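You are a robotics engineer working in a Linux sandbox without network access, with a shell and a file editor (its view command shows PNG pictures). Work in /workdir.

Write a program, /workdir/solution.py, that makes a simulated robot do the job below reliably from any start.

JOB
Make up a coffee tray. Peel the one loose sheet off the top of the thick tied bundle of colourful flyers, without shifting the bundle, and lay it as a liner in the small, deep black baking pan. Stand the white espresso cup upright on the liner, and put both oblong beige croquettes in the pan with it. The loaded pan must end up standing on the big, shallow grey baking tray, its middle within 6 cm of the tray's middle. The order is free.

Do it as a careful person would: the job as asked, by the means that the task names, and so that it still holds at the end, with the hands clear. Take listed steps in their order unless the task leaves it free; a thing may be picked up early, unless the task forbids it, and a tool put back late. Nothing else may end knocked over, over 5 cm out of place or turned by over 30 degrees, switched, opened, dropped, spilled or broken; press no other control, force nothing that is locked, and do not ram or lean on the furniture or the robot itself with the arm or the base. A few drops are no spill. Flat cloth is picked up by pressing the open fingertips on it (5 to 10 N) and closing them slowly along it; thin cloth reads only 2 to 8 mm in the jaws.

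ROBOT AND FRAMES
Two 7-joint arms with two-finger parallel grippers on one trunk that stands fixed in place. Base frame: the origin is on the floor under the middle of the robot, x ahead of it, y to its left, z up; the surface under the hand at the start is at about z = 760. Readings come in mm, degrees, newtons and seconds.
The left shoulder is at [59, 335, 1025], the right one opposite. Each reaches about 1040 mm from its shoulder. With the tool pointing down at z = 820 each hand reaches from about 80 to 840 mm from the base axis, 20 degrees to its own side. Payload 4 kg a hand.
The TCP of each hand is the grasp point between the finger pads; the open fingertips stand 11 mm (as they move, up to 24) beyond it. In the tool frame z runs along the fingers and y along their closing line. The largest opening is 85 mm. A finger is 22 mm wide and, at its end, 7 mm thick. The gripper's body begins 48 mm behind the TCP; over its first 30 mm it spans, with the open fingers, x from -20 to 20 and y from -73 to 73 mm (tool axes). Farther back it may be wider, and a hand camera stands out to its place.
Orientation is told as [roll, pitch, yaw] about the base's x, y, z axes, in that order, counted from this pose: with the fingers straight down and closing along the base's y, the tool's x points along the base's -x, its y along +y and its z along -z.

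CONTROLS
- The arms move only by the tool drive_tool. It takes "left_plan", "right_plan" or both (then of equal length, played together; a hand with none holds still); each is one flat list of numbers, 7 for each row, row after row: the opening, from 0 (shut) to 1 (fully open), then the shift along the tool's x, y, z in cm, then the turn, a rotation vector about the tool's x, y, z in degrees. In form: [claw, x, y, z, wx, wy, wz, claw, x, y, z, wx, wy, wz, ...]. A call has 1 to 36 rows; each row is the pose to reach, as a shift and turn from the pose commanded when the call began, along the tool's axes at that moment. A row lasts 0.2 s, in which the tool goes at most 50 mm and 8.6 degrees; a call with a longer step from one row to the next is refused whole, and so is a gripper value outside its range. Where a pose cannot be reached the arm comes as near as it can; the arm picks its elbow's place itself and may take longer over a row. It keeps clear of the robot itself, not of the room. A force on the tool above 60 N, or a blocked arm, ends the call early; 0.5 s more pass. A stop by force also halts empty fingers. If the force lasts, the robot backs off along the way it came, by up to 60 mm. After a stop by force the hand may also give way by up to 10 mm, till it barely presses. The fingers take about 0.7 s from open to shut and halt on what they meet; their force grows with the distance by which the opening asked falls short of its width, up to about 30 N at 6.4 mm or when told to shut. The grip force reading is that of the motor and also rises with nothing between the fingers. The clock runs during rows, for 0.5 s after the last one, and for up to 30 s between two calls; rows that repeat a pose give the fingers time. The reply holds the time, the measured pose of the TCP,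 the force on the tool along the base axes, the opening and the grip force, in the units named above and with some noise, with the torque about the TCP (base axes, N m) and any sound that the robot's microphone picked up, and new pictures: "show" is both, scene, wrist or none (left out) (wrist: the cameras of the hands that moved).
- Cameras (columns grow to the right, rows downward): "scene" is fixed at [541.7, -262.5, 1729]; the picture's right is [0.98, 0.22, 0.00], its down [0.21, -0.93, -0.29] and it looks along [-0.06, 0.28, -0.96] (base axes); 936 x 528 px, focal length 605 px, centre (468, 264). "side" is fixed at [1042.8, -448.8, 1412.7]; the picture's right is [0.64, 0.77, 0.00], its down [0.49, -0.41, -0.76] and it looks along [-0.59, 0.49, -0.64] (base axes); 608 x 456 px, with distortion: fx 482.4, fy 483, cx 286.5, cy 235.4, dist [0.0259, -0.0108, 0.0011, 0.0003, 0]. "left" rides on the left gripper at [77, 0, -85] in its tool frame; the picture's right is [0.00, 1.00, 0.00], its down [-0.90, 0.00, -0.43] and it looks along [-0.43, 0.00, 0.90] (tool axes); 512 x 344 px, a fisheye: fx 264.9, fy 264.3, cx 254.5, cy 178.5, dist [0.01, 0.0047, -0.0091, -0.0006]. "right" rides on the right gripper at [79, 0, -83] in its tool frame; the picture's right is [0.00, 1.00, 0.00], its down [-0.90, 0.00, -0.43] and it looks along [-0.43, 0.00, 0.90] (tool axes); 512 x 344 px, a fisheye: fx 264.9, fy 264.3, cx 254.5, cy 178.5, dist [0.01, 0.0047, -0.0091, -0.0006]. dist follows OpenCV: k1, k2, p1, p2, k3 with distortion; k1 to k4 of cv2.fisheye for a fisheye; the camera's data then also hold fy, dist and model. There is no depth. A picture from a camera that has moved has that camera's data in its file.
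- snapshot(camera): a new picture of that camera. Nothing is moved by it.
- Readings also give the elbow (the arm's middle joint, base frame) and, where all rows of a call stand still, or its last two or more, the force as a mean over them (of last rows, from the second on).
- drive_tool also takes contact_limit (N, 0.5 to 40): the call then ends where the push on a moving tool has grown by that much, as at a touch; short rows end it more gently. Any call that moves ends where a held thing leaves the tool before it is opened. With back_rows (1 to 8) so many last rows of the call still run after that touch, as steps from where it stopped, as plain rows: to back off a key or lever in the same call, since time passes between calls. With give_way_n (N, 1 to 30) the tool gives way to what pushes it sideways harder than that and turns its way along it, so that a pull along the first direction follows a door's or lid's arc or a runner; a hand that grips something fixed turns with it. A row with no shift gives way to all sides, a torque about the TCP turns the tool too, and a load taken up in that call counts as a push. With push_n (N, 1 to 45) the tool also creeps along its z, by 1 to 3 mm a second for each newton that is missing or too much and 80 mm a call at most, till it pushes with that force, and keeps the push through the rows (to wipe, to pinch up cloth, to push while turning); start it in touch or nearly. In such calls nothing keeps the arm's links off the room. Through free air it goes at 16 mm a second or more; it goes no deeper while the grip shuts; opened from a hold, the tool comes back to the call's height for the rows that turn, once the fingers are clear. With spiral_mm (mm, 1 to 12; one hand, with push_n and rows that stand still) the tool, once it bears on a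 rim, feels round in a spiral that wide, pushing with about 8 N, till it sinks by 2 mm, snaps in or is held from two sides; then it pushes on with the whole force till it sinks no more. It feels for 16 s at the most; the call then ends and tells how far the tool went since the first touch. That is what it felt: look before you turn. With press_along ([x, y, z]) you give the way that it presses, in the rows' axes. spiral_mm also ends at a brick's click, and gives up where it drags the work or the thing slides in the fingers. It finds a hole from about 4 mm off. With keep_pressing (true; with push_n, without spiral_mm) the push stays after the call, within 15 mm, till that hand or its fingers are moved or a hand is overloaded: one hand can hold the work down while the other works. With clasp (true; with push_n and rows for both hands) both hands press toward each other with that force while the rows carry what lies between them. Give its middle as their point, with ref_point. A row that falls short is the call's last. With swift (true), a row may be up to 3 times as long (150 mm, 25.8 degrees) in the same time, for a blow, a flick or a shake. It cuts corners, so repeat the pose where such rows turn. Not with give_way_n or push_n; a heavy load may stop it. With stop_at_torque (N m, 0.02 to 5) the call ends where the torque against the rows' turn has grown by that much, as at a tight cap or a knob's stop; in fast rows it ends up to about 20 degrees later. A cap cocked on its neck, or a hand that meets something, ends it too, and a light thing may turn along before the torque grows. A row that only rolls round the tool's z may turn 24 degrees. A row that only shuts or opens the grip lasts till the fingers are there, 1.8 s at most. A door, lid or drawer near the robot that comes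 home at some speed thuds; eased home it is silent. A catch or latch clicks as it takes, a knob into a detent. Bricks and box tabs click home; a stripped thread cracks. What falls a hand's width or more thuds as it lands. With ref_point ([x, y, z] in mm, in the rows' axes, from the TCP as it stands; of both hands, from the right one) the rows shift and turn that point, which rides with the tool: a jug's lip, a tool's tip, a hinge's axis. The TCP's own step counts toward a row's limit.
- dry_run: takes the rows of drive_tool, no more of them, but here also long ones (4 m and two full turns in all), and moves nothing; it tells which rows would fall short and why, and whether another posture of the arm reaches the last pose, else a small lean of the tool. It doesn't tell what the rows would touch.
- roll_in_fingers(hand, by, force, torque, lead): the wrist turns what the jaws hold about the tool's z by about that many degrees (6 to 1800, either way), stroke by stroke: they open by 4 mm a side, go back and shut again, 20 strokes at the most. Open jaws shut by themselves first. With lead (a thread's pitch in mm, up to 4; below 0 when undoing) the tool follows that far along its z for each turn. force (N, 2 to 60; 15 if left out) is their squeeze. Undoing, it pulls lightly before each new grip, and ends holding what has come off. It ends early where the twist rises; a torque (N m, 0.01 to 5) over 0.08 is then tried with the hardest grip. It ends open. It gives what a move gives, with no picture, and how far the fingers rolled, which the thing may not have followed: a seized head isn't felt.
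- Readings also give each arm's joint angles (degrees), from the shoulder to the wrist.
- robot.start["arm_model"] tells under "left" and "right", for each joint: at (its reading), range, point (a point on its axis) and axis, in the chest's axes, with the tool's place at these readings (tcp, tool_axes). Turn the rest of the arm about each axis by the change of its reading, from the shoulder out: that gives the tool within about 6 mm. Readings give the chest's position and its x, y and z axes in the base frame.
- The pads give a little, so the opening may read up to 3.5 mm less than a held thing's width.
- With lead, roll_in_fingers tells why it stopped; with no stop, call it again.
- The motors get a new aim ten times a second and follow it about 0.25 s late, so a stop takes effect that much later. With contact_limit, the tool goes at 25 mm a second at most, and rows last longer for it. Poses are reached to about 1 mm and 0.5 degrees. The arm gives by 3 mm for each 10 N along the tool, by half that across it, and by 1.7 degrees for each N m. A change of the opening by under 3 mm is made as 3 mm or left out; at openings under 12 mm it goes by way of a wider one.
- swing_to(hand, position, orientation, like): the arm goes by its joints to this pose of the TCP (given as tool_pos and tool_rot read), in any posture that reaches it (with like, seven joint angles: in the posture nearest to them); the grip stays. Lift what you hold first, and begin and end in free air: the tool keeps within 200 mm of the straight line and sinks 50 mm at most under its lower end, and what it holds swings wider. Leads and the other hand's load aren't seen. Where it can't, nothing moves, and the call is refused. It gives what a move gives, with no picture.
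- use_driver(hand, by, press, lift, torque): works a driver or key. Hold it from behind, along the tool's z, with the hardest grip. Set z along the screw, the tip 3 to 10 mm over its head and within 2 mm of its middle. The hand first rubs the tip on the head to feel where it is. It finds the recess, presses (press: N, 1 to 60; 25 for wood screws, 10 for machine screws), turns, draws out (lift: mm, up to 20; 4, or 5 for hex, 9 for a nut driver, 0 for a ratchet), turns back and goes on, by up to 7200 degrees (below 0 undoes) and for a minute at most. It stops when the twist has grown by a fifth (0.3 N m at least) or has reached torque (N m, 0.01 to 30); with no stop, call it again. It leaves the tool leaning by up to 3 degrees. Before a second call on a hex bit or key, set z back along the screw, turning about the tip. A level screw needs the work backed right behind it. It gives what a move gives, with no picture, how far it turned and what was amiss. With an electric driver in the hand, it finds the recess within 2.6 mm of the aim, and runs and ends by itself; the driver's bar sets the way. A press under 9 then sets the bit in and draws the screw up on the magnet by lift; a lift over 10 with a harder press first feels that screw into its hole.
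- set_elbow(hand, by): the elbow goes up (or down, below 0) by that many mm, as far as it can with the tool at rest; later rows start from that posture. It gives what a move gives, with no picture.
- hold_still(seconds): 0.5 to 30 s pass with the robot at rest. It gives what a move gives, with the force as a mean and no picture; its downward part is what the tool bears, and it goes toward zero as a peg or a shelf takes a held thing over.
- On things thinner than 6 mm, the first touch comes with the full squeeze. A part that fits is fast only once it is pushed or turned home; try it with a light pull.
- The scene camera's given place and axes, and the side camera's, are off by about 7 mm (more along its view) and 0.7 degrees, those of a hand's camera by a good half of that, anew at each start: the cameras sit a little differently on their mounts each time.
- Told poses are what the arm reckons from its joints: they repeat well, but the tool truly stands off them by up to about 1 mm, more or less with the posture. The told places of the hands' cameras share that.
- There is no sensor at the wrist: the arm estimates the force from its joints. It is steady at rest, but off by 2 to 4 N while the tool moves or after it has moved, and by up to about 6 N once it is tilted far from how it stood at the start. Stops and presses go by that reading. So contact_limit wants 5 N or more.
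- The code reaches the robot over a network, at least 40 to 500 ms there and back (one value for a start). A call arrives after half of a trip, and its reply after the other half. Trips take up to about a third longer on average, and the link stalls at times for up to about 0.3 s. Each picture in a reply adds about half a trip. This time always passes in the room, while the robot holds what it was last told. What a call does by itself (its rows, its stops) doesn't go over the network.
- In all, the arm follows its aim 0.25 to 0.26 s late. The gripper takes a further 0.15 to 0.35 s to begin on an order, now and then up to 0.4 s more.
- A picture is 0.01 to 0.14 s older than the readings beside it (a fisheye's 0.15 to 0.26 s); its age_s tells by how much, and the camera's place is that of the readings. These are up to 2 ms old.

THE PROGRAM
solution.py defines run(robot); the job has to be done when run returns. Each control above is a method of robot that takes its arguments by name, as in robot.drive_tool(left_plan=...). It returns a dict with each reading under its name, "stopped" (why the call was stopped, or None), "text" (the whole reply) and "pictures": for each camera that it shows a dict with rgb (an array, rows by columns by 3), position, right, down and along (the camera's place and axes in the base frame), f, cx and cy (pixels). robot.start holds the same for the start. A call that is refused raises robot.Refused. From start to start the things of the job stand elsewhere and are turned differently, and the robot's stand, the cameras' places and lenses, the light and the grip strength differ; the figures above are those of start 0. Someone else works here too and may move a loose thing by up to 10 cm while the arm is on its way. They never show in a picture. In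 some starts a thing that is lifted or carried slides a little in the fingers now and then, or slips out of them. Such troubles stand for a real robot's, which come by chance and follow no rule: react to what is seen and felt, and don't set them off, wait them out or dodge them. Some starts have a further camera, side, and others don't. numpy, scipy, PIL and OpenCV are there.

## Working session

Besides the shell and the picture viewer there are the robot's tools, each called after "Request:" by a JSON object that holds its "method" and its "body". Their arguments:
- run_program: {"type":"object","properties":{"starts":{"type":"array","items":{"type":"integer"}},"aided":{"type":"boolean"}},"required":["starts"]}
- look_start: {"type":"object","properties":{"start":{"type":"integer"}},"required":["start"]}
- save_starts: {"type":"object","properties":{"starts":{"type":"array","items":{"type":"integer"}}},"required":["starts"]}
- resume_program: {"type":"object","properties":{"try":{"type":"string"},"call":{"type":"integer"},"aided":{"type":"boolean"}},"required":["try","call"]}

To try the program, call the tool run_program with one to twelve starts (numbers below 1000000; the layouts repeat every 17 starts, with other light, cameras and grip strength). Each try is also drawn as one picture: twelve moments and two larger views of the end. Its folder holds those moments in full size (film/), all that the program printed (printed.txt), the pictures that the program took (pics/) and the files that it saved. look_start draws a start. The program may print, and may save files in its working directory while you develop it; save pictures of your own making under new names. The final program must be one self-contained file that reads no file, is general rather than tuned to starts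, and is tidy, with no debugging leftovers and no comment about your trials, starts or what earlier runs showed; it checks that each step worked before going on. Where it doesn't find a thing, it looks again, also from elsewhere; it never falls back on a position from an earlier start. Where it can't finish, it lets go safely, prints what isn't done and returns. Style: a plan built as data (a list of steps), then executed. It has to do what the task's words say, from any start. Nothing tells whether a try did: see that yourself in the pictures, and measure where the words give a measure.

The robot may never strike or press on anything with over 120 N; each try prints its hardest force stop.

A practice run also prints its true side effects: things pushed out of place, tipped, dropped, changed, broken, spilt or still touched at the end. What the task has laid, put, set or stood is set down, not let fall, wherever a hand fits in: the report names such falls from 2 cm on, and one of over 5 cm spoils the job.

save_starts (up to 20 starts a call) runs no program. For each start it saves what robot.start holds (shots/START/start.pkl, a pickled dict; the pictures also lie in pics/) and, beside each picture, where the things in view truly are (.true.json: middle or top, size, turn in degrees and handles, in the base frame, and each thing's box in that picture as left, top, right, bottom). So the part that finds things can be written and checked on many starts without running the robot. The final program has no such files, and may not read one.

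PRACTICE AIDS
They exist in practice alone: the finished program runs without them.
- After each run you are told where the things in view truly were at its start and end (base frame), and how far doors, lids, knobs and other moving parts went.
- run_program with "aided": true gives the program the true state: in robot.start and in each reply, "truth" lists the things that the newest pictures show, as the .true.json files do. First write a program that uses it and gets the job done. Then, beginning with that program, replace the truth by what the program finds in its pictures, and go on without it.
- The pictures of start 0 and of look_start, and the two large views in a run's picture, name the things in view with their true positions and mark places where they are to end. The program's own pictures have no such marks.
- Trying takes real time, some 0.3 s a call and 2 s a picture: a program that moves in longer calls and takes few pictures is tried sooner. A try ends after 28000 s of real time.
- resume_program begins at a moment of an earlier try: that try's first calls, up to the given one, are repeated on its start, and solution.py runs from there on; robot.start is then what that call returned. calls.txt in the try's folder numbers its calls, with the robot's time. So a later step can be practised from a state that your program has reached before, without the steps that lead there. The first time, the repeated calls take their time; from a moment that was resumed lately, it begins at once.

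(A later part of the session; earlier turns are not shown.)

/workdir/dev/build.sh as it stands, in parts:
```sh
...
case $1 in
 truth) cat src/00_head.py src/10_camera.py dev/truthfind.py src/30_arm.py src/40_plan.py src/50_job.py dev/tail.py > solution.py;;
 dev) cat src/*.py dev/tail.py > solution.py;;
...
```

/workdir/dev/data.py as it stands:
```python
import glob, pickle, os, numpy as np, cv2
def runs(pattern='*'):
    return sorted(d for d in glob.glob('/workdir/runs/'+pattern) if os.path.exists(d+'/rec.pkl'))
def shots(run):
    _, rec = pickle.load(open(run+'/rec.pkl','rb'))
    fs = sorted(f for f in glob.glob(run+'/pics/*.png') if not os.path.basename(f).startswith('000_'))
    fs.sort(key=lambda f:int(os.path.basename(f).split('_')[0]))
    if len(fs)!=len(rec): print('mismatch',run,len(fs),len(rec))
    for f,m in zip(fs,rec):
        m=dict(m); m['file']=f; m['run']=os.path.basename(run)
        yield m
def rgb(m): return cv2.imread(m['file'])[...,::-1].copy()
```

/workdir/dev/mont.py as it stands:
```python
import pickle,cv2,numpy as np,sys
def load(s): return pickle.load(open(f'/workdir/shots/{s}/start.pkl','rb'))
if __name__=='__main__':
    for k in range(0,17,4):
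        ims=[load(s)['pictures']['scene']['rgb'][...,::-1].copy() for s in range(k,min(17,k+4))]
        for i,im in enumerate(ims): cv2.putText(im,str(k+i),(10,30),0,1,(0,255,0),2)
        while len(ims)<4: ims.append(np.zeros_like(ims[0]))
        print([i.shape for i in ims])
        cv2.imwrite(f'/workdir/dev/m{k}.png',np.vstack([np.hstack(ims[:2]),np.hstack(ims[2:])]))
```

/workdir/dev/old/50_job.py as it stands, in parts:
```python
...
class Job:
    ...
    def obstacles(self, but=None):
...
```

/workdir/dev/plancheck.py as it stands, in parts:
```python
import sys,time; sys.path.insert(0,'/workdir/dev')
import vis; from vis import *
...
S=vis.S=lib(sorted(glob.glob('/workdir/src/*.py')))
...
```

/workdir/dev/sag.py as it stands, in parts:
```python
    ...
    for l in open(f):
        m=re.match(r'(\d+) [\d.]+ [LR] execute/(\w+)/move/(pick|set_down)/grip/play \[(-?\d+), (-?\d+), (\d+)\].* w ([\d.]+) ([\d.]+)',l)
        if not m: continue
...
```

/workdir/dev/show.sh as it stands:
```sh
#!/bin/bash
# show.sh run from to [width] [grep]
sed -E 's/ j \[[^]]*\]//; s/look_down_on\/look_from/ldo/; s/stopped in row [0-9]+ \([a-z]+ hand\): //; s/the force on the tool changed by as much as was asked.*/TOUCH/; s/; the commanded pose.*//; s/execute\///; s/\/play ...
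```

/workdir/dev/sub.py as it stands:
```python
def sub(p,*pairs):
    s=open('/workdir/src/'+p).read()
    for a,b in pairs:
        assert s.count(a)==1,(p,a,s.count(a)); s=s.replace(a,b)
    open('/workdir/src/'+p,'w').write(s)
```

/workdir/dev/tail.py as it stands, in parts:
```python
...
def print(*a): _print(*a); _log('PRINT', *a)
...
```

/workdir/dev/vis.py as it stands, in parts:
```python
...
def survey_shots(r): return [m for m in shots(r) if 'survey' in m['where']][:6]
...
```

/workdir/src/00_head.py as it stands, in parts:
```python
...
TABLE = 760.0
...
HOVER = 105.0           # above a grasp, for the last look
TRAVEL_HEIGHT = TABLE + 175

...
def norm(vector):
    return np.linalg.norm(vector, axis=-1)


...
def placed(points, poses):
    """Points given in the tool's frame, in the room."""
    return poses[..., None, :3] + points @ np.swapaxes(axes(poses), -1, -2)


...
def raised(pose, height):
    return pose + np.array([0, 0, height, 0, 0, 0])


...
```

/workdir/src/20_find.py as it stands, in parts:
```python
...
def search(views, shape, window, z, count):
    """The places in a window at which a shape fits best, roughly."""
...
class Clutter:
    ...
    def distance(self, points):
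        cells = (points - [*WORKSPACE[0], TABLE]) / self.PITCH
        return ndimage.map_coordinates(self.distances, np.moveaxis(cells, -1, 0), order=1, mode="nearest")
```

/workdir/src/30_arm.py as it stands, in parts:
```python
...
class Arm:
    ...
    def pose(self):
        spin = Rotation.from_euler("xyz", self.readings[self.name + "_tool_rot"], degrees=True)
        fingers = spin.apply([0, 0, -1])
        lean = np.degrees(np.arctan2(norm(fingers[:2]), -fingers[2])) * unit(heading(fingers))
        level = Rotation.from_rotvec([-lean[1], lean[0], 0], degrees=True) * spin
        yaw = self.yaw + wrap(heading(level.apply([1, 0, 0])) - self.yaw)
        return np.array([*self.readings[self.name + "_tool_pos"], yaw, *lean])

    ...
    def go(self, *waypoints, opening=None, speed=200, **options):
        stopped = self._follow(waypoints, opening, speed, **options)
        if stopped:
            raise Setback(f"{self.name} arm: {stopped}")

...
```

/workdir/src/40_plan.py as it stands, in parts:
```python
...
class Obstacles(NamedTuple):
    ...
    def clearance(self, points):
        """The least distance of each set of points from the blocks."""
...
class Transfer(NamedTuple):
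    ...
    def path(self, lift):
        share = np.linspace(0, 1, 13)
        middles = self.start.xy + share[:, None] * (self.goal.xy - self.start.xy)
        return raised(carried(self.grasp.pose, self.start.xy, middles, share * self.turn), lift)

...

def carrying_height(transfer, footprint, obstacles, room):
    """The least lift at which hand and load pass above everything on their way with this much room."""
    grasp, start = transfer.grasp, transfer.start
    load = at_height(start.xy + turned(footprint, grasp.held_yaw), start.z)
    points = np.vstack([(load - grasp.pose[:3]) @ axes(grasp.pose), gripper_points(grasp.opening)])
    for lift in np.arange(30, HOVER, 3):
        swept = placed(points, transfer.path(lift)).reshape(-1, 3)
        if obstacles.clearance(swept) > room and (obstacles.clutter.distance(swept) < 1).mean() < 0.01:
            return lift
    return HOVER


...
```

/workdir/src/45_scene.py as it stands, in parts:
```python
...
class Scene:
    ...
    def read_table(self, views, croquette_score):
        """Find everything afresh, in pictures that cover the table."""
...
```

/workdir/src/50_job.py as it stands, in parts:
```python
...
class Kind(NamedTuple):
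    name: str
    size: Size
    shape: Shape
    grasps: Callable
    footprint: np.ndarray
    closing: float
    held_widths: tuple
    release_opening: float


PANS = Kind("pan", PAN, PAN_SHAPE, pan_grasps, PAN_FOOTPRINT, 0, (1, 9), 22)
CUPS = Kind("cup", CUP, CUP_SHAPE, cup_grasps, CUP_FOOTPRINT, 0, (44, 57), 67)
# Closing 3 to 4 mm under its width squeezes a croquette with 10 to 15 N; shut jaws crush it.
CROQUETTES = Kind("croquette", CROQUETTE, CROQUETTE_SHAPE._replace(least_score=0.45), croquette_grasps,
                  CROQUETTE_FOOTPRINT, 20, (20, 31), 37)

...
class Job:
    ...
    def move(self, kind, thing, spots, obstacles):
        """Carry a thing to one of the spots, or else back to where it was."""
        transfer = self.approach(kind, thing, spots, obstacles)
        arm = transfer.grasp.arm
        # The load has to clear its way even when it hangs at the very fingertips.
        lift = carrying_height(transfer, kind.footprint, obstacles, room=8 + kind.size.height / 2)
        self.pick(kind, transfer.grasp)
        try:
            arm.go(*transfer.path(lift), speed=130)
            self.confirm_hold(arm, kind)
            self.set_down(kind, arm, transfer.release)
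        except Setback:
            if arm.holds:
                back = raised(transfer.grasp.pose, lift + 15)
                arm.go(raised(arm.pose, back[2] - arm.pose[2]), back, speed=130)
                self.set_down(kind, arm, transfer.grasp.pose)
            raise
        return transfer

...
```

```bash
cd /workdir; for f in $(grep -l "held thing left" runs/*/log.txt); do echo "== $f"; grep -B1 "held thing left" $f | grep -v PRINT | sed -E 's/ j \[[^]]*\]//; s/; the commanded.*//; s/execute\///; s/\/play\/drive_tool//' | cut -c1-200; done; cat dev/sag.py
```

```text
== runs/004_start1/log.txt
pinch t 41.1 left [443.3, -148.5, 840.5, 186.0, 0.5, -0.2] err 1.2 F [0.6, 0.2, 6.4] T [0.42, 0.02, -0.06] w 0.0 29.9 ext 629  
peel t 42.2 left [443.2, -163.8, 866.7, 185.9, -0.1, -0.0] err 161.6 F [0.4, 0.7, -1.1] T [0.12, -0.04, -0.02] w 0.0 30.0 ext 754 stopped in row 3 (left hand): the held thing left the tool
== runs/004_start8/log.txt
pinch t 53.8 left [443.7, -147.9, 840.9, 186.4, 0.3, -0.3] err 1.1 F [0.5, -0.6, 7.2] T [0.16, 0.06, -0.05] w 0.0 28.3 ext 629  
peel t 55.2 left [444.0, -164.1, 867.6, 185.9, -0.1, 0.1] err 160.6 F [0.2, 1.7, 0.0] T [-0.06, 0.03, -0.23] w 0.0 28.1 ext 754 stopped in row 3 (left hand): the held thing left the tool
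== runs/005_start1/log.txt
pinch t 16.9 left [444.9, -161.0, 840.5, 185.7, 0.3, -0.3] err 0.9 F [1.7, -0.4, 6.7] T [0.15, 0.02, -0.06] w 0.0 29.8 ext 640  
peel t 18.2 left [444.7, -165.0, 867.2, 185.7, 0.2, -0.1] err 38.2 F [1.1, 0.4, 0.3] T [0.11, -0.07, 0.06] w 0.0 29.9 ext 663 stopped in row 4 (left hand): the held thing left the tool
--
pinch t 56.4 left [417.4, -180.1, 840.7, 159.6, 0.1, -0.3] err 2.1 F [1.1, 0.9, 6.7] T [0.12, -0.08, -0.07] w 0.0 30.1 ext 639  
peel t 57.5 left [413.9, -183.9, 861.0, 159.5, -0.2, -0.2] err 44.4 F [0.6, 0.9, -1.1] T [-0.04, -0.01, -0.05] w 0.0 29.4 ext 660 stopped in row 3 (left hand): the held thing left the tool
== runs/007_start13/log.txt
grip23 t 100.6 right [626.6, -140.0, 787.9, -100.9, -0.1, -0.1] err 0.2 F [0.6, 1.9, 2.7] T [-0.31, -0.1, 0.14] w 23.2 18.7 ext 605  
 t 101.3 right [626.6, -140.0, 787.9, -100.9, -0.1, -0.1] err 0.0 F [0.5, 2.0, 2.5] T [-0.32, -0.11, 0.14] w 32.0 0.0 ext 605 stopped in row 2 (right hand): the held thing left the tool
--
 t 150.6 left [425.4, 2.4, 799.6, 103.0, -0.4, -0.2] err 0.0 F [-0.5, -0.3, 0.3] T [-0.11, -0.07, 0.14] w 41.6 20.5 ext 503  
lift t 152.3 left [425.2, 3.0, 869.6, 103.1, -0.2, -0.5] err 0.6 F [0.0, -0.2, 0.5] T [-0.01, 0.03, 0.03] w 31.6 0.1 ext 519 stopped in row 5 (left hand): the held thing left the tool
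== runs/009_start1/log.txt
   asked 22.5 w 23.7 F 2.8
13 217.5 R grip [662, -227, 789] [0, 10, -61] F [0.0, -0.7, -0.5] w 25.9 0.1 stopped in row 3 (right hand): the held thing left the tool
--
   asked 24.0 w 25.2 F 2.9
30 251.1 R grip [742, -150, 789] [0, 15, -175] F [-1.6, -0.9, -0.4] w 24.4 3.3 stopped in row 3 (right hand): the held thing left the tool
--
   asked 23.0 w 24.4 F 2.3
32 254.1 R grip [742, -150, 790] [0, 15, -175] F [-1.5, -0.8, -0.6] w 24.1 1.5 stopped in row 2 (right hand): the held thing left the tool
   asked 22.5 w 24.1 F 1.5
33 256.7 R grip [742, -150, 790] [0, 15, -175] F [-1.5, -0.8, -0.7] w 23.3 2.9 stopped in row 3 (right hand): the held thing left the tool
== runs/011_start4/log.txt
122 221.9 R put_croquette/move/feel_to [571, -438, 788] [0, 10, -157] F [0.8, 0.0, 0.5] w 39.6 0.0  
123 224.6 R put_croquette/move/grip [571, -438, 788] [0, 10, -157] F [0.9, 0.0, 0.5] w 22.0 0.0 stopped in row 3 (right hand): the held thing left the tool
== runs/012_start8/log.txt
90 369.0 R trial/grip [772, -229, 788] [0, 10, -114] F [1.8, 1.5, -0.3] w 39.3 0.0  
91 371.7 R trial/grip [772, -229, 788] [0, 10, -114] F [1.6, 1.4, 0.1] w 20.8 24.0 stopped in row 1 (right hand): the held thing left the tool
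== runs/016_start15/log.txt
31 63.8 L put_pan_on_tray/move/grip/play [452, 340, 799] [0, 0, 107] F [1.2, 1.1, 2.0] w 3.0 28.0  
32 65.6 L put_pan_on_tray/move/go/play [490, 263, 844] [0, 0, 122] F [-0.9, 2.0, 0.7] w 0.0 24.3 stopped in row 7 (left hand): the held thing left the tool
== runs/019_start39/log.txt
31 80.0 L put_pan_on_tray/move/pick/grip/play [483, 224, 799] [0, 0, 169] F [1.2, 1.1, 1.0] w 2.7 30.6  
32 82.2 L put_pan_on_tray/move/go/play [540, 143, 842] [0, 0, 138] F [0.6, 2.2, 0.0] w 0.0 27.5 stopped in row 9 (left hand): the held thing left the tool
== runs/026_start47/log.txt
99 212.5 L stand_cup/move/pick/grip/play [467, 77, 797] [0, 4, 141] F [0.0, 0.3, 4.1] w 53.3 20.1  
100 216.1 L stand_cup/move/go/play [676, 52, 867] [0, 4, 149] F [-0.5, 0.6, 0.8] w 0.0 16.9 stopped in row 12 (left hand): the held thing left the tool
== runs/026_start55/log.txt
84 183.8 R stand_cup/move/pick/grip/play [489, -65, 797] [0, 20, -149] F [-2.4, -3.6, -2.7] w 52.8 36.5  
85 185.8 R stand_cup/move/go/play [549, -53, 866] [0, 20, -149] F [-2.0, -0.8, -1.1] w 0.0 1.4 stopped in row 7 (right hand): the held thing left the tool
== runs/027_start61/log.txt
31 88.5 L put_pan_on_tray/move/pick/grip/play [571, 303, 798] [0, 0, 94] F [-1.3, 0.7, 0.3] w 2.9 31.2  
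32 90.3 L put_pan_on_tray/move/go/play [585, 302, 836] [0, 0, 107] F [0.6, -0.3, -0.1] w 0.0 28.5 stopped in row 5 (left hand): the held thing left the tool
== runs/029_start69/log.txt
31 73.5 L put_pan_on_tray/move/pick/grip [436, 280, 798] [0, 0, -175] F [-1.3, -0.5, 0.2] w 3.0 24.9  
32 75.6 L put_pan_on_tray/move/go [474, 229, 849] [0, 0, -151] F [-0.9, -0.1, -0.4] w 0.0 23.4 stopped in row 8 (left hand): the held thing left the tool
== runs/029_start71/log.txt
166 344.9 L stand_cup/move/pick/grip [750, 24, 803] [0, 16, 139] F [1.3, -2.0, 0.3] w 52.8 32.7  
167 346.8 L stand_cup/move/go [754, 8, 867] [0, 16, 136] F [1.4, -1.5, 1.5] w 0.0 15.0 stopped in row 6 (left hand): the held thing left the tool
== runs/029_start73/log.txt
134 301.6 L stand_cup/move/pick/grip [790, 46, 802] [0, 24, -161] F [0.2, -0.1, 0.7] w 52.8 30.9  
135 303.4 L stand_cup/move/go [801, 47, 871] [0, 24, -165] F [-0.1, -0.8, 0.8] w 41.9 0.1 stopped in row 6 (left hand): the held thing left the tool
import re,glob,sys,collections,numpy as np
R=collections.defaultdict(list)
for f in sorted(sum((glob.glob(f'/workdir/runs/{p}*/log.txt') for p in sys.argv[1:]),[])):
    for l in open(f):
        m=re.match(r'(\d+) [\d.]+ [LR] execute/(\w+)/move/(pick|set_down)/grip/play \[(-?\d+), (-?\d+), (\d+)\].* w ([\d.]+) ([\d.]+)',l)
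        if not m: continue
        if m[3]=='pick': z=int(m[6]); w=m[7]; F=m[8]
        else: R[m[2]].append((round(int(m[6])-z-(3.6 if 'pan' in m[2] else 7.2)),f.split('/')[3],w,F))
for k,v in R.items():
    v.sort(); print(k,len(v),np.percentile([a[0] for a in v],[0,10,50,90,100]),v[-5:]); print('  grip',np.percentile([float(a[3]) for a in v],[0,10,50,90,100]),np.percentile([float(a[2]) for a in v],[0,10,50,90,100]))
```

```bash
cd /workdir; for r in 029_start69 029_start71 029_start72 029_start73 029_start74 026_start47 026_start55; do echo "== $r"; grep -E "INJECT|stand_cup/move/go|stand_cup/move/set_down/grip|espresso" runs/$r/log.txt | python3 -c "
import sys,re
for l in sys.stdin:
    m=re.search(r\"\('espresso cup', [^)]*\)\",l)
    if m: print('    ',m[0]); continue
    l=re.sub(r' j \[[^]]*\]| F \[[^]]*\]|execute/|stand_cup/|/play|/drive_tool|; the commanded.*','',l.rstrip()); print(l[:150])
"; done
```

```text
== 029_start69
     ('espresso cup', [460.0, -29.0, 785.0], 171.0, 0)
INJECT move/go 10 17
118 245.1 L move/go [684, 28, 875] [0, 12, 166] w 61.0 0.0
119 246.7 L move/go [684, 28, 875] [0, 12, 166] w 0.0 23.4
     ('espresso cup', [693.0, 82.0, 787.0], 95.0, 88)
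== 029_start71
     ('espresso cup', [461.0, 77.0, 785.0], -112.0, 0)
INJECT move/go 11 17
100 211.8 L move/go [706, 16, 876] [0, 16, -169] w 61.7 0.1
101 213.6 L move/go [706, 16, 875] [0, 16, -169] w 0.0 24.2
     ('espresso cup', [702.0, 39.0, 793.0], -157.0, 0)
INJECT move/go 5 9
132 276.2 R move/go [752, 2, 873] [0, 16, -133] w 62.0 0.1
133 278.0 R move/go [751, 2, 872] [0, 16, -133] w 0.0 27.0
     ('espresso cup', [732.0, 22.0, 793.0], -177.0, 0)
167 346.8 L move/go [754, 8, 867] [0, 16, 136] w 0.0 15.0 stopped in row 6 (left hand): the held thing left the tool
     ('espresso cup', [734.0, -24.0, 787.0], 166.0, 88)
== 029_start72
     ('espresso cup', [499.0, -45.0, 785.0], 63.0, 0)
     ('espresso cup', [558.0, -41.0, 785.0], 54.0, 0)
INJECT move/go 6 16
98 204.3 R move/go [662, -33, 873] [0, 24, -138] w 61.9 0.1
99 206.1 R move/go [662, -33, 873] [0, 24, -138] w 0.0 19.7
     ('espresso cup', [643.0, -48.0, 783.0], 94.0, 88)
== 029_start73
     ('espresso cup', [481.0, -26.0, 785.0], 161.0, 0)
     ('espresso cup', [548.0, -60.0, 785.0], 164.0, 0)
INJECT move/go 16 19
101 228.1 R move/go [803, 46, 873] [0, 28, -136] w 61.1 0.2
102 230.1 R move/go [803, 46, 873] [0, 28, -136] w 0.0 23.1
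     ('espresso cup', [785.0, 31.0, 793.0], -117.0, 0)
135 303.4 L move/go [801, 47, 871] [0, 24, -165] w 41.9 0.1 stopped in row 6 (left hand): the held thing left the tool
     ('espresso cup', [812.0, 52.0, 793.0], -132.0, 0)
167 373.7 L move/go [803, 51, 872] [0, 28, 135] w 52.5 30.8
169 380.2 L move/set_down/grip [803, 51, 803] [0, 28, 135] w 67.5 0.0
     ('espresso cup', [792.0, 47.0, 793.0], 170.0, 0)
     ('espresso cup', [792.0, 46.0, 793.0], 175.0, 0)
== 029_start74
     ('espresso cup', [520.0, 120.0, 785.0], 138.0, 0)
     ('espresso cup', [459.0, 186.0, 785.0], 132.0, 0)
INJECT move/go 9 19
100 212.2 L move/go [661, 104, 874] [0, 20, 143] w 60.8 0.0
101 214.4 L move/go [661, 104, 874] [0, 20, 143] w 0.0 32.9
     ('espresso cup', [553.0, 66.0, 779.0], 176.0, 88)
== 026_start47
     ('espresso cup', [426.0, 4.0, 785.0], 103.0, 0)
     ('espresso cup', [466.0, 96.0, 785.0], 98.0, 0)
100 216.1 L move/go [676, 52, 867] [0, 4, 149] w 0.0 16.9 stopped in row 12 (left hand): the held thing left the tool
     ('espresso cup', [641.0, 46.0, 793.0], 96.0, 0)
     ('espresso cup', [640.0, 45.0, 793.0], 96.0, 0)
     ('espresso cup', [639.0, 46.0, 793.0], 97.0, 0)
== 026_start55
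     ('espresso cup', [499.0, -45.0, 785.0], 63.0, 0)
85 185.8 R move/go [549, -53, 866] [0, 20, -149] w 0.0 1.4 stopped in row 7 (right hand): the held thing left the tool
     ('espresso cup', [474.0, -93.0, 785.0], 30.0, 0)
118 265.9 L move/go [798, -2, 866] [0, 24, 134] w 52.1 36.6
120 271.9 L move/set_down/grip [799, -1, 804] [0, 24, 134] w 66.9 0.0
     ('espresso cup', [789.0, 10.0, 793.0], 134.0, 0)
```

```bash
cd /workdir; sed -i 's#grip/play \\\[#grip(?:/play)?(?:/drive_tool)? \\[#' dev/sag.py; python3 dev/sag.py 01 02; dev/show.sh 025_start43 0 400 400 | grep -E "espresso" | cut -c1-400 | python3 -c "
import sys,re
for l in sys.stdin: print(re.findall(r\"\('(?:espresso cup|baking pan)', [^)]*\)\",l))"
```

```text
put_pan_on_tray 49 [-4.   0.   0.   4.2 12. ] [(5, '019_start23', '3.1', '26.0'), (6, '018_start21', '2.7', '25.7'), (6, '027_start55', '2.9', '32.5'), (7, '019_start39', '2.7', '30.8'), (12, '027_start61', '2.9', '31.4')]
  grip [15.6 17.2 25.7 37.  40.6] [2.6  2.7  2.9  3.12 4.8 ]
stand_cup 42 [-8.  1.  1.  2. 29.] [(2, '026_start52', '52.1', '38.4'), (2, '026_start54', '53.2', '23.3'), (2, '027_start55', '52.8', '36.3'), (2, '027_start63', '51.8', '37.7'), (29, '025_start43', '52.0', '21.3')]
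  grip [19.7  21.52 29.9  42.05 45.  ] [51.8  51.81 52.1  53.19 53.3 ]
put_croquette 88 [-7.  -0.3  1.   1.   3. ] [(1, '027_start68', '23.2', '12.3'), (1, '027_start68', '23.5', '15.6'), (1, '029_start73', '24.3', '11.7'), (2, '025_start41', '24.4', '9.7'), (3, '019_start39', '23.9', '16.6')]
  grip [ 5.7   7.84 11.2  15.03 16.6 ] [23.  23.2 23.7 24.2 24.5]
["('baking pan', [460.0, 240.0, 780.0], 0.0, 0)", "('espresso cup', [460.0, 70.0, 785.0], 88.0, 0)"]
["('baking pan', [735.0, 111.0, 784.0], 87.0, 0)", "('espresso cup', [731.0, 103.0, 793.0], 147.0, 0)"]
["('baking pan', [702.0, 106.0, 784.0], 87.0, 0)", "('espresso cup', [698.0, 106.0, 793.0], 148.0, 0)"]
["('espresso cup', [697.0, 105.0, 793.0], 148.0, 0)"]
["('espresso cup', [698.0, 104.0, 793.0], 159.0, 0)"]
```

```bash
cd /workdir; cat dev/sub.py; cat > /tmp/e.py <<'EOF'
import sys; sys.path.insert(0,'/workdir/dev')
from sub import sub
sub('00_head.py', ("    return pose + np.array([0, 0, height, 0, 0, 0])", "    return pose + np.multiply.outer(height, [0, 0, 1, 0, 0, 0])"))
sub('40_plan.py',
("        share = np.linspace(0, 1, 13)", "        share = np.linspace(0, 1, 25)"),
('''def carrying_height(transfer, footprint, obstacles, room):
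    """The least lift at which hand and load pass above everything on their way with this much room."""
''', '''def carrying_path(transfer, footprint, obstacles, room):
    """Poses that pass low over everything on the way, so that a load which slips has not far to fall."""
'''),
('''    for lift in np.arange(30, HOVER, 3):
        swept = placed(points, transfer.path(lift)).reshape(-1, 3)
        if obstacles.clearance(swept) > room and (obstacles.clutter.distance(swept) < 1).mean() < 0.01:
            return lift
    return HOVER
''', '''    path = transfer.path(0)
    lifts = np.full(len(path), LEAST_LIFT)
    for lift in np.arange(LEAST_LIFT, HOVER, 3):
        swept = placed(points, raised(path, lift))
        cluttered = (obstacles.clutter.distance(swept) < 1).mean(-1) > 0.01
        lifts[cluttered | (obstacles.clearance(swept) < room)] = lift + 3
    apart = norm(path[:, None, :2] - path[:, :2])
    return raised(path, (lifts - 0.5 * np.maximum(apart - 30, 0)).max(1))
'''))
sub('00_head.py', ("TRAVEL_HEIGHT = TABLE + 175", "LEAST_LIFT = 36.0\nTRAVEL_HEIGHT = TABLE + 175"))
sub('50_job.py',
('''    release_opening: float

''', '''    release_opening: float
    room: float         # under it while it is carried

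'''),
("(1, 9), 22)", "(1, 9), 22, 26)"),
("(44, 57), 67)", "(44, 57), 67, 10)"),
("(20, 31), 37)", "(20, 31), 37, 10)"),
('''        # The load has to clear its way even when it hangs at the very fingertips.
        lift = carrying_height(transfer, kind.footprint, obstacles, room=8 + kind.size.height / 2)
''', '''        path = carrying_path(transfer, kind.footprint, obstacles, kind.room)
'''),
("            arm.go(*transfer.path(lift), speed=130)", "            arm.go(*path, speed=130)"),
('''                back = raised(transfer.grasp.pose, lift + 15)
                arm.go(raised(arm.pose, back[2] - arm.pose[2]), back, speed=130)
''', '''                height = path[:, 2].max() + 15
                arm.go(*(raised(pose, height - pose[2]) for pose in (arm.pose, path[0])), speed=130)
'''))
EOF
python3 /tmp/e.py; dev/build.sh dev; cat dev/plancheck.py; cat dev/brief.sh
```

```text
def sub(p,*pairs):
    s=open('/workdir/src/'+p).read()
    for a,b in pairs:
        assert s.count(a)==1,(p,a,s.count(a)); s=s.replace(a,b)
    open('/workdir/src/'+p,'w').write(s)
1431 solution.py
import sys,time; sys.path.insert(0,'/workdir/dev')
import vis; from vis import *
from mont import load
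from multiprocessing import Pool
import warnings; warnings.simplefilter('ignore')
S=vis.S=lib(sorted(glob.glob('/workdir/src/*.py')))
def plan(job,kind,thing,spots,ob):
    t=S.best_transfer(thing,[g for a in job.arms for g in kind.grasps(a,thing)],spots,ob,kind.release_opening)
    g=t.grasp; P=S.placed(S.gripper_points(g.opening),g.pose)
    txt=f"{kind.name[:3]} {g.arm.name[0]} l{S.norm(g.pose[4:]):.0f} t{t.turn:.0f} c{ob.clearance(P):.0f}/{job.true(P):.0f}/{ob.clearance(S.placed(S.gripper_points(kind.release_opening),t.release)):.0f} h{S.carrying_height(t,kind.footprint,ob):.0f}"
    return t,txt
own = ('baking tray', 'baking pan', 'tied bundle of flyers', 'coupon flyer', 'espresso cup', 'croquette')
def one(r):
    s=int(r.split('start')[-1]); job=S.Job(types.SimpleNamespace(start=load(s%17))); sc=job.scene
    vs=[view(m) for m in shots(r) if 'survey' in m['where']][:6]
    bl=[(S.Thing(np.array(t['centre'][:2]),t.get('yaw') or 0,t['centre'][2]-t['size'][2]/2),S.Size(*t['size'],1)) for v in vs for t in v.picture['truth'] if t['name'] not in own and 'size' in t]
    job.true=S.Obstacles(bl,None).clearance
    out=[]
    try:
        sc.read_table(vs)
        t,txt=plan(job,S.PANS,sc.pan,S.spots_on_tray(sc.tray),sc.obstacles(sc.pan)); out.append(txt); sc.note_pan(t.goal)
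        l=job.lining(); ob=sc.obstacles(); pts=S.placed(S.gripper_points(36),l.take.poses(S.REACHING_UNDER))
        out.append(f"sheet {l.arm.name[0]} w{l.take.way%360:.0f} c{ob.clearance(pts).min():.0f}/{job.true(pts).min():.0f}")
        ob=sc.obstacles(sc.cup); t,txt=plan(job,S.CUPS,sc.cup,S.spots_in_pan(sc.pan,[(40,0)],S.CUP_FOOTPRINT,ob),ob); out.append(txt); sc.cup=t.goal
        for k in range(2):
            ob=sc.obstacles(sc.croquettes[k]); t,txt=plan(job,S.CROQUETTES,sc.croquettes[k],S.spots_in_pan(sc.pan,[(-35,35),(-35,-35)],S.CROQUETTE_FOOTPRINT,ob),ob); out.append(txt); sc.croquettes[k]=t.goal
    except S.Setback as e: out.append(str(e))
    return f"{s} "+' | '.join(out)
if __name__=='__main__':
    cv2.setNumThreads(1)
    with Pool(2) as p:
        for l in p.imap(one,[r for r in MAIN if not r.endswith(('011_start4','011_start6'))]): print(l,flush=True)
#!/bin/bash
# brief.sh prefix: prints and oddities of runs
for d in /workdir/runs/$1*; do r=$(basename $d); echo "== $r $(grep -c 'approach/look_closely.*PIC\|PIC.*approach/look_closely' $d/log.txt) relooks, $(grep -c 'PIC.*survey' $d/log.txt) survey pics"; grep -E "^PRINT|REFUSED|Traceback" $d/log.txt | cut -c1-200 | head -8; done
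```

```bash
cd /workdir; export OMP_NUM_THREADS=1 OPENBLAS_NUM_THREADS=1; python3 - <<'EOF'
s=open('dev/plancheck.py').read()
s=s.replace(' h{S.carrying_height(t,kind.footprint,ob):.0f}"',' h{h[0]:.0f}/{h.max():.0f}/{h[-1]:.0f}"').replace("    txt=f","    h=S.carrying_path(t,kind.footprint,ob,kind.room)[:,2]-g.pose[2]\n    txt=f").replace("sc.read_table(vs)","sc.read_table(vs,0.48)")
open('dev/plancheck.py','w').write(s)
EOF
time python3 dev/plancheck.py
```

```text
1 pan l l0 t85 c10/100/24 h48/48/47 | sheet r w96 c13/53 | cup l l12 t-7 c24/100/29 h36/54/36 | cro r l30 t-14 c7/50/13 h36/54/54 | cro r l10 t11 c36/100/7 h36/69/69
0 pan l l0 t-5 c100/100/68 h36/48/48 | sheet r w96 c12/53 | cup l l8 t-18 c25/100/32 h36/54/36 | cro r l5 t17 c25/100/6 h36/54/54 | cro r l20 t-3 c27/100/7 h36/69/68
2 pan l l0 t-108 c43/100/39 h55/78/59 | sheet r w96 c12/53 | cup l l20 t82 c29/100/24 h36/54/36 | cro r l15 t43 c6/100/15 h37/54/54 | cro r l15 t-4 c5/30/6 h36/69/69
3 pan l l0 t-10 c100/100/39 h61/78/42 | sheet r w276 c12/100 | cup l l16 t-68 c42/100/30 h36/54/36 | cro r l0 t-87 c26/28/15 h36/54/54 | cro r l6 t13 c37/100/13 h36/69/69
5 pan l l0 t-79 c90/100/39 h36/48/45 | sheet r w96 c13/53 | cup l l20 t3 c26/100/26 h36/54/36 | cro r l30 t30 c20/100/8 h36/54/54 | cro r l30 t-5 c100/6/5 h39/69/69
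7 pan l l0 t1 c100/35/24 h48/48/43 | sheet r w96 c12/53 | cup l l12 t-31 c74/100/18 h36/54/36 | cro r l5 t12 c19/99/15 h36/54/54 | cro r l10 t-51 c54/96/16 h36/54/45
8 pan l l0 t-1 c100/100/24 h48/78/50 | sheet r w97 c12/53 | cup l l12 t6 c25/100/31 h36/54/36 | cro r l5 t-47 c31/100/15 h36/54/54 | cro r l15 t-65 c88/44/8 h36/69/69
10 pan l l0 t177 c100/60/39 h48/48/39 | sheet r w96 c12/53 | cup r l16 t69 c28/100/17 h36/54/36 | cro r l6 t-70 c4/44/21 h36/54/36 | cro r l0 t-6 c36/100/15 h36/54/54
11 pan l l0 t11 c100/100/39 h36/48/42 | sheet r w96 c13/53 | cup l l12 t-0 c15/100/18 h36/54/36 | cro r l6 t-7 c72/10/13 h36/54/54 | cro r l10 t89 c16/100/12 h36/54/44
12 pan l l0 t0 c100/100/24 h54/78/36 | sheet r w96 c12/53 | cup l l8 t14 c40/100/14 h36/54/36 | cro r l0 t-31 c44/86/14 h36/54/54 | cro r l5 t107 c66/25/11 h36/54/44
13 pan l l0 t90 c50/100/24 h48/48/48 | sheet r w96 c12/53 | cup l l4 t16 c31/100/15 h36/54/36 | cro r l6 t-19 c15/100/17 h36/54/54 | cro r l5 t-39 c95/45/11 h36/54/45
14 pan l l0 t28 c100/16/24 h48/48/43 | sheet r w96 c12/53 | cup r l8 t-19 c63/100/14 h36/54/36 | cro r l0 t-1 c8/100/14 h36/63/47 | cro r l6 t54 c49/32/13 h36/63/63
15 pan l l0 t73 c99/31/24 h48/48/47 | sheet r w96 c12/53 | cup l l0 t-7 c68/100/15 h36/54/36 | cro r l5 t-4 c92/21/14 h36/69/69 | cro r l10 t23 c27/100/15 h36/66/45
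16 pan l l0 t86 c17/100/68 h67/78/48 | sheet r w96 c3/53 | cup l l12 t5 c77/100/29 h36/54/36 | cro r l6 t-14 c19/42/16 h59/69/69 | cro r l10 t52 c55/100/7 h36/60/60
4 pan l l0 t-99 c84/100/39 h42/48/46 | sheet r w96 c10/53 | cup r l24 t-2 c28/100/17 h36/54/36 | cro r l10 t-37 c19/27/15 h57/66/51 | cro r l15 t45 c28/100/15 h36/54/45
6 pan l l0 t-90 c31/100/39 h52/78/48 | sheet r w96 c12/53 | cup l l20 t11 c33/100/24 h36/54/36 | cro r l8 t-99 c0/100/6 h57/57/54 | cro r l15 t23 c25/100/6 h36/69/69
9 pan l l0 t87 c14/100/68 h78/78/48 | sheet r w96 c12/53 | cup l l8 t30 c66/100/14 h36/54/36 | cro r l15 t22 c30/19/18 h36/54/53 | cro r l15 t-29 c47/98/16 h36/69/55
21 pan l l0 t-99 c84/100/39 h42/48/46 | sheet r w96 c9/53 | cup r l24 t-3 c28/100/17 h36/54/36 | cro r l15 t7 c18/25/18 h61/66/38 | cro r l15 t-1 c26/100/16 h36/54/54
17 pan l l0 t-4 c100/100/68 h36/48/48 | sheet r w96 c13/53 | cup l l8 t-4 c25/100/31 h36/54/36 | cro r l20 t3 c22/100/9 h36/69/69 | cro r l5 t-3 c55/96/4 h36/60/60
23 pan l l0 t-90 c30/100/39 h54/78/48 | sheet r w96 c13/53 | cup l l20 t12 c33/100/24 h36/54/36 | cro r l12 t-107 c-4/100/13 h57/57/51 | cro r l15 t20 c21/100/6 h36/69/69
33 pan l l0 t86 c17/100/68 h67/78/48 | sheet r w96 c3/53 | cup l l12 t4 c76/100/29 h36/54/36 | cro r l6 t22 c69/65/15 h36/69/69 | cro r l0 t16 c12/42/5 h59/66/54
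35 a croquette is not to be seen
37 pan l l0 t-10 c100/100/39 h61/78/41 | sheet r w276 c13/100 | cup l l16 t-68 c42/100/30 h36/54/36 | cro r l0 t-87 c27/28/15 h36/54/54 | cro r l6 t14 c37/100/13 h36/69/69
39 pan l l0 t-79 c90/100/39 h36/48/45 | sheet r w96 c12/53 | cup l l20 t4 c27/100/26 h36/54/36 | cro r l35 t33 c12/100/11 h36/54/54 | cro r l30 t-5 c100/6/5 h36/69/69
1010 pan l l0 t2 c100/100/39 h48/48/42 | sheet r w96 c12/53 | cup l l12 t-31 c73/100/18 h36/54/36 | cro r l5 t13 c19/99/15 h36/54/54 | cro r l10 t-50 c51/97/16 h36/54/45
1058 a croquette is not to be seen
1076 a croquette is not to be seen
35 a croquette is not to be seen
40 pan l l0 t-90 c30/100/39 h52/78/48 | sheet r w96 c13/53 | cup l l20 t12 c34/100/24 h36/54/36 | cro r l12 t-102 c-1/100/11 h57/57/51 | cro r l15 t21 c24/100/11 h36/69/69
41 pan l l0 t1 c100/35/24 h48/48/43 | sheet r w96 c13/53 | cup l l12 t-32 c74/100/18 h36/54/36 | cro r l5 t30 c19/99/14 h36/54/53 | cro r l10 t-44 c58/94/14 h36/54/45
42 the tray is not to be seen
43 pan l l0 t87 c13/100/68 h78/78/48 | sheet r w96 c13/53 | cup l l8 t29 c65/100/14 h36/54/36 | cro r l10 t36 c34/21/15 h36/54/53 | cro r l15 t-21 c45/95/13 h36/66/53
44 pan l l0 t-3 c100/100/39 h36/48/41 | sheet r w96 c12/53 | cup r l16 t69 c28/100/17 h36/54/36 | cro r l6 t-84 c5/43/21 h36/54/36 | cro r l0 t-17 c37/100/15 h36/54/54
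45 pan l l0 t11 c100/87/39 h36/48/42 | sheet r w96 c13/53 | cup l l12 t-0 c15/100/18 h36/54/36 | cro r l5 t13 c19/100/15 h36/54/54 | cro r l10 t-54 c81/5/16 h36/54/45
46 pan l l0 t1 c100/100/24 h54/78/36 | sheet r w96 c12/53 | cup l l8 t14 c42/100/14 h36/54/36 | cro r l0 t-32 c45/100/14 h36/54/54 | cro r l10 t104 c66/23/12 h36/54/44
47 pan l l0 t90 c50/100/24 h48/48/48 | sheet r w96 c13/53 | cup l l4 t17 c31/100/15 h36/54/36 | cro r l0 t-3 c9/100/14 h36/54/54 | cro r l5 t-40 c95/48/11 h36/54/45
48 pan l l0 t28 c100/15/24 h48/48/43 | sheet r w96 c12/53 | cup r l8 t-3 c54/100/31 h36/54/36 | cro r l0 t-1 c8/95/14 h36/54/36 | cro r l5 t-21 c46/32/11 h36/54/54
49 pan l l0 t72 c99/30/24 h48/48/47 | sheet r w96 c12/53 | cup l l0 t-7 c67/100/15 h36/54/36 | cro r l5 t-4 c92/20/14 h36/69/69 | cro r l10 t18 c27/100/15 h36/69/45
47 pan l l0 t90 c50/100/24 h48/48/48 | sheet r w96 c13/53 | cup l l4 t-13 c31/100/15 h36/54/36 | cro r l0 t-3 c9/100/14 h36/54/54 | cro r l5 t-26 c95/48/14 h36/54/45
50 pan l l0 t87 c18/100/68 h67/78/48 | sheet r w96 c3/53 | cup l l12 t5 c78/100/29 h36/54/36 | cro r l6 t-14 c21/41/16 h59/69/69 | cro r l10 t53 c63/86/7 h36/60/60
51 pan l l0 t-5 c100/100/68 h36/48/48 | sheet r w96 c13/53 | cup l l8 t-5 c25/100/31 h36/54/36 | cro r l20 t1 c22/100/9 h36/69/69 | cro r l5 t-2 c54/97/4 h36/60/60
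52 pan l l0 t85 c10/100/24 h48/48/47 | sheet r w96 c13/53 | cup l l12 t7 c26/100/31 h36/54/36 | cro r l15 t-29 c4/78/13 h36/54/54 | cro r l15 t-5 c38/100/8 h36/69/69
53 pan l l0 t-108 c44/100/39 h53/78/58 | sheet r w96 c12/53 | cup l l20 t82 c29/100/24 h36/54/36 | cro r l15 t42 c6/100/15 h40/54/54 | cro r l15 t-4 c6/31/11 h36/69/69
54 pan l l0 t169 c99/65/39 h78/78/38 | sheet r w276 c13/100 | cup l l16 t-68 c43/100/30 h36/54/36 | cro r l0 t-87 c27/28/15 h36/54/54 | cro r l6 t15 c45/80/13 h36/69/69
55 pan l l0 t-99 c84/100/39 h42/48/46 | sheet r w96 c10/53 | cup l l24 t72 c58/100/17 h36/54/36 | cro r l10 t-37 c17/29/15 h57/66/51 | cro r l10 t44 c29/100/14 h36/54/45
56 pan l l0 t-79 c90/100/39 h36/48/45 | sheet r w96 c12/53 | cup l l20 t4 c28/100/26 h36/54/36 | cro r l30 t29 c20/100/8 h36/54/54 | cro r l30 t-2 c100/5/5 h39/69/69
57 pan l l0 t-90 c30/100/39 h52/78/48 | sheet r w96 c12/53 | cup l l20 t12 c33/100/24 h36/54/36 | cro r l12 t-115 c-1/100/13 h57/57/51 | cro r l15 t24 c26/100/11 h36/69/69
58 pan l l0 t1 c100/35/24 h48/48/43 | sheet r w96 c13/53 | cup l l12 t-31 c74/100/18 h36/54/36 | cro r l5 t-13 c20/100/13 h36/54/54 | cro r l10 t86 c18/100/12 h36/54/45
47 the tray is not to be seen
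55 the tray is not to be seen
59 the tray is not to be seen
60 the tray is not to be seen
61 the tray is not to be seen
62 the bundle is not to be seen
63 the tray is not to be seen
64 the bundle is not to be seen
65 the tray is not to be seen
66 the tray is not to be seen
67 the tray is not to be seen
68 the tray is not to be seen
69 the tray is not to be seen
70 the tray is not to be seen
71 the tray is not to be seen
72 the tray is not to be seen
73 the cup is not to be seen
74 the tray is not to be seen
real	3m52.519s
user	7m21.360s
sys	0m14.011s
```

```bash
cd /workdir; cat dev/vis.py; ls runs/027_start59/pics | head -5; df -h /workdir | tail -1
```

```text
import sys, types, glob, os, pickle; sys.path.insert(0,'/workdir/dev')
import numpy as np, cv2
from data import runs, shots, rgb
from scipy.spatial.transform import Rotation
def lib(files=None):
    m = types.ModuleType('sol'); sys.modules['sol'] = m
    for f in files or sorted(glob.glob('/workdir/src/[0-2]*.py')): exec(compile(open(f).read(), f, 'exec'), m.__dict__)
    return m
S=lib()
T={}; exec(open('/workdir/dev/truthfind.py').read(), {**S.__dict__}, T); 
TF=dict(S.__dict__); exec(open('/workdir/dev/truthfind.py').read(), TF)
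def pose_of(m):
    spin = Rotation.from_euler("xyz", m['tool_rot'], degrees=True)
    fingers = spin.apply([0, 0, -1])
    lean = np.degrees(np.arctan2(S.norm(fingers[:2]), -fingers[2])) * S.unit(S.heading(fingers))
    level = Rotation.from_rotvec([-lean[1], lean[0], 0], degrees=True) * spin
    return np.array([*m['tool_pos'], S.heading(level.apply([1, 0, 0])), *lean])
CAL=pickle.load(open('/workdir/dev/cal.pkl','rb')) if os.path.exists('/workdir/dev/cal.pkl') else {}
def view(m, cal=True, gain=1):
    err=CAL.get((m['run'],m['hand']),np.zeros(6)) if cal else np.zeros(6)
    arm=types.SimpleNamespace(pose=pose_of(m),width=m['grip_width'],camera_error=err,name=m['hand'])
    v=S.View({**m,'rgb':np.clip(rgb(m)*float(gain),0,255)},arm); v.m=m
    return v
def top(v,xy,z,half=(150,150),px=1.,image=None):
    """x up, y left"""
    xs=xy[0]+np.arange(half[0],-half[0],-px); ys=xy[1]+np.arange(half[1],-half[1],-px)
    P=np.stack([*np.meshgrid(xs,ys,indexing='ij'),np.full((len(xs),len(ys)),float(z))],-1)
    return v.sample(v.rgb if image is None else image,P)
def montage(ims,cols,out='/workdir/dev/s.jpg',labels=None,scale=1):
    ims=[np.ascontiguousarray(np.clip(np.nan_to_num(i if i.ndim==3 else np.dstack([i]*3)),0,255).astype(np.uint8)) for i in ims]
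    if scale!=1: ims=[cv2.resize(i,None,fx=scale,fy=scale,interpolation=cv2.INTER_AREA if scale<1 else cv2.INTER_CUBIC) for i in ims]
    for i,l in zip(ims,labels or []): cv2.putText(i,str(l),(3,13),0,0.42,(0,255,0),1)
    H=max(i.shape[0] for i in ims); W=max(i.shape[1] for i in ims)
    ims=[cv2.copyMakeBorder(i,0,H-i.shape[0]+2,0,W-i.shape[1]+2,0) for i in ims]
    while len(ims)%cols: ims.append(np.zeros_like(ims[0]))
    cv2.imwrite(out,np.vstack([np.hstack(ims[k:k+cols]) for k in range(0,len(ims),cols)])[...,::-1],[cv2.IMWRITE_JPEG_QUALITY,92])
MAIN=[r for r in runs() if not any(k in r for k in('013_','014_','015_','011_start4','011_start6'))]
import json
def start_view(s,hand):
    st=pickle.load(open(f'/workdir/shots/{s}/start.pkl','rb')); p=dict(st['pictures'][hand])
    t=json.load(open(f'/workdir/shots/{s}/pics/000_{hand}.true.json')); p['truth']=t if isinstance(t,list) else t.get('things',t)
    arm=types.SimpleNamespace(pose=pose_of(dict(tool_pos=st[hand+'_tool_pos'],tool_rot=st[hand+'_tool_rot'])),width=85.,camera_error=np.zeros(6),name=hand)
    v=S.View(p,arm); v.m=dict(run=str(s)); return v
STARTS=sorted(int(d) for d in os.listdir('/workdir/shots'))

def survey_shots(r): return [m for m in shots(r) if 'survey' in m['where']][:6]
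def gain_for(r,level):
    """gain that brings the green of the wood beyond the bundle to a level, in the right camera"""
    if not level: return 1
    v=view(survey_shots(r)[3]); b=TF['find_bundles']([v])[0]
    return level/np.nanmedian(v.sample(v.rgb,S.at_height(b.xy+S.grid((190,-60),(330,100),10),760.))[...,1])
000_left.json
000_left.png
000_right.json
000_right.png
000_scene.json
/dev/vda        252G  3.2G   78G   4% /
```

```bash
cd /workdir; cat dev/data.py; ls runs/027_start59/pics | tr '\n' ' '; echo; ls runs/026_start58/pics | tr '\n' ' '; python3 -c "
import sys; sys.path.insert(0,'dev')
from data import *
print([(m['n'],m['hand'],m['where'][:20]) for m in shots('/workdir/runs/027_start59')][:8])"
```

```text
import glob, pickle, os, numpy as np, cv2
def runs(pattern='*'):
    return sorted(d for d in glob.glob('/workdir/runs/'+pattern) if os.path.exists(d+'/rec.pkl'))
def shots(run):
    _, rec = pickle.load(open(run+'/rec.pkl','rb'))
    fs = sorted(f for f in glob.glob(run+'/pics/*.png') if not os.path.basename(f).startswith('000_'))
    fs.sort(key=lambda f:int(os.path.basename(f).split('_')[0]))
    if len(fs)!=len(rec): print('mismatch',run,len(fs),len(rec))
    for f,m in zip(fs,rec):
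        m=dict(m); m['file']=f; m['run']=os.path.basename(run)
        yield m
def rgb(m): return cv2.imread(m['file'])[...,::-1].copy()
000_left.json 000_left.png 000_right.json 000_right.png 000_scene.json 000_scene.png 000_side.json 000_side.png 007_left.json 007_left.png 011_left.json 011_left.png 015_left.json 015_left.png 020_right.json 020_right.png 024_right.json 024_right.png 028_right.json 028_right.png 034_left.json 034_left.png 038_left.json 038_left.png 051_left.json 051_left.png 055_left.json 055_left.png 060_right.json 060_right.png 071_right.json 071_right.png 084_right.json 084_right.png 093_right.json 093_right.png 096_right.json 096_right.png 102_left.json 102_left.png 105_left.json 105_left.png 117_left.json 117_left.png 121_left.json 121_left.png 127_right.json 127_right.png 130_right.json 130_right.png 142_right.json 142_right.png 145_right.json 145_right.png 149_right.json 149_right.png 153_right.json 153_right.png 163_right.json 163_right.png 166_right.json 166_right.png 
000_left.json 000_left.png 000_right.json 000_right.png 000_scene.json 000_scene.png 000_side.json 000_side.png 007_left.json 007_left.png 011_left.json 011_left.png 015_left.json 015_left.png 020_right.json 020_right.png 024_right.json 024_right.png 028_right.json 028_right.png 034_left.json 034_left.png 038_left.json 038_left.png 043_left.json 043_left.png 047_left.json 047_left.png 052_left.json 052_left.png 055_left.json 055_left.png 069_left.json 069_left.png 072_left.json 072_left.png 077_right.json 077_right.png 088_right.json 088_right.png 101_right.json 101_right.png 109_right.json 109_right.png 113_right.json 113_right.png 119_left.json 119_left.png 122_left.json 122_left.png 134_left.json 134_left.png 137_left.json 137_left.png 143_right.json 143_right.png 146_right.json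 146_right.png 158_right.json 158_right.png 161_right.json 161_right.png 165_right.json 165_right.png 169_right.json 169_right.png 180_right.json 180_right.png 183_right.json 183_right.png [(5, 'left', 'execute/survey/look_'), (8, 'left', 'execute/survey/look_'), (11, 'left', 'execute/survey/look_'), (15, 'right', 'execute/survey/look_'), (18, 'right', 'execute/survey/look_'), (21, 'right', 'execute/survey/look_'), (26, 'left', 'execute/put_pan_on_t'), (29, 'left', 'execute/put_pan_on_t')]
```

```bash
cd /workdir; export OMP_NUM_THREADS=1 OPENBLAS_NUM_THREADS=1; python3 - <<'EOF'
import sys; sys.path.insert(0,'dev')
from vis import *
for r in ('026_start58','027_start59'):
    ms=survey_shots('/workdir/runs/'+r)
    for m in ms[:2]: print({k:(np.round(v,1).tolist() if isinstance(v,(list,np.ndarray)) and k!='truth' else v) for k,v in m.items() if k not in('truth','dist')})
EOF
diff runs/026_start58/solution.py runs/027_start59/solution.py | grep -n "snapshot\|rec\b\|last" 
```

```text
{'position': [567.9, 199.5, 1179.9], 'right': [0.0, -1.0, -0.0], 'down': [-1.0, -0.0, 0.0], 'along': [-0.0, 0.0, -1.0], 'f': 264.9, 'cx': 254.5, 'cy': 178.5, 'fy': 264.3, 'model': 'fisheye', 'age_s': 0.184, 'n': 5, 'hand': 'left', 'where': 'execute/survey/look_from/look', 'tool_pos': [534.3, 199.8, 1071.8], 'tool_rot': [-0.1, 25.3, -179.7], 'grip_width': 85.2, 'file': '/workdir/runs/026_start58/pics/007_left.png', 'run': '026_start58'}
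{'position': [600.1, 61.0, 1129.7], 'right': [-1.0, 0.0, 0.0], 'down': [0.0, 0.9, 0.4], 'along': [-0.0, 0.4, -0.9], 'f': 264.9, 'cx': 254.5, 'cy': 178.5, 'fy': 264.3, 'model': 'fisheye', 'age_s': 0.171, 'n': 8, 'hand': 'left', 'where': 'execute/survey/look_from/look', 'tool_pos': [599.8, 137.7, 1045.7], 'tool_rot': [0.2, 0.3, 89.7], 'grip_width': 85.2, 'file': '/workdir/runs/026_start58/pics/011_left.png', 'run': '026_start58'}
{'position': [568.4, 200.0, 1180.6], 'right': [0.0, -1.0, 0.0], 'down': [-1.0, -0.0, 0.0], 'along': [-0.0, -0.0, -1.0], 'f': 264.9, 'cx': 254.5, 'cy': 178.5, 'fy': 264.3, 'model': 'fisheye', 'age_s': 0.176, 'n': 5, 'hand': 'left', 'where': 'execute/survey/look_from/look', 'tool_pos': [534.2, 199.7, 1072.2], 'tool_rot': [0.0, 25.0, -179.9], 'grip_width': 85.2, 'file': '/workdir/runs/027_start59/pics/007_left.png', 'run': '027_start59'}
{'position': [600.0, 61.4, 1129.3], 'right': [-1.0, -0.0, -0.0], 'down': [-0.0, 0.9, 0.4], 'along': [0.0, 0.4, -0.9], 'f': 264.9, 'cx': 254.5, 'cy': 178.5, 'fy': 264.3, 'model': 'fisheye', 'age_s': 0.176, 'n': 8, 'hand': 'left', 'where': 'execute/survey/look_from/look', 'tool_pos': [600.1, 138.2, 1045.8], 'tool_rot': [-0.2, -0.1, 90.1], 'grip_width': 85.2, 'file': '/workdir/runs/027_start59/pics/011_left.png', 'run': '027_start59'}
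```

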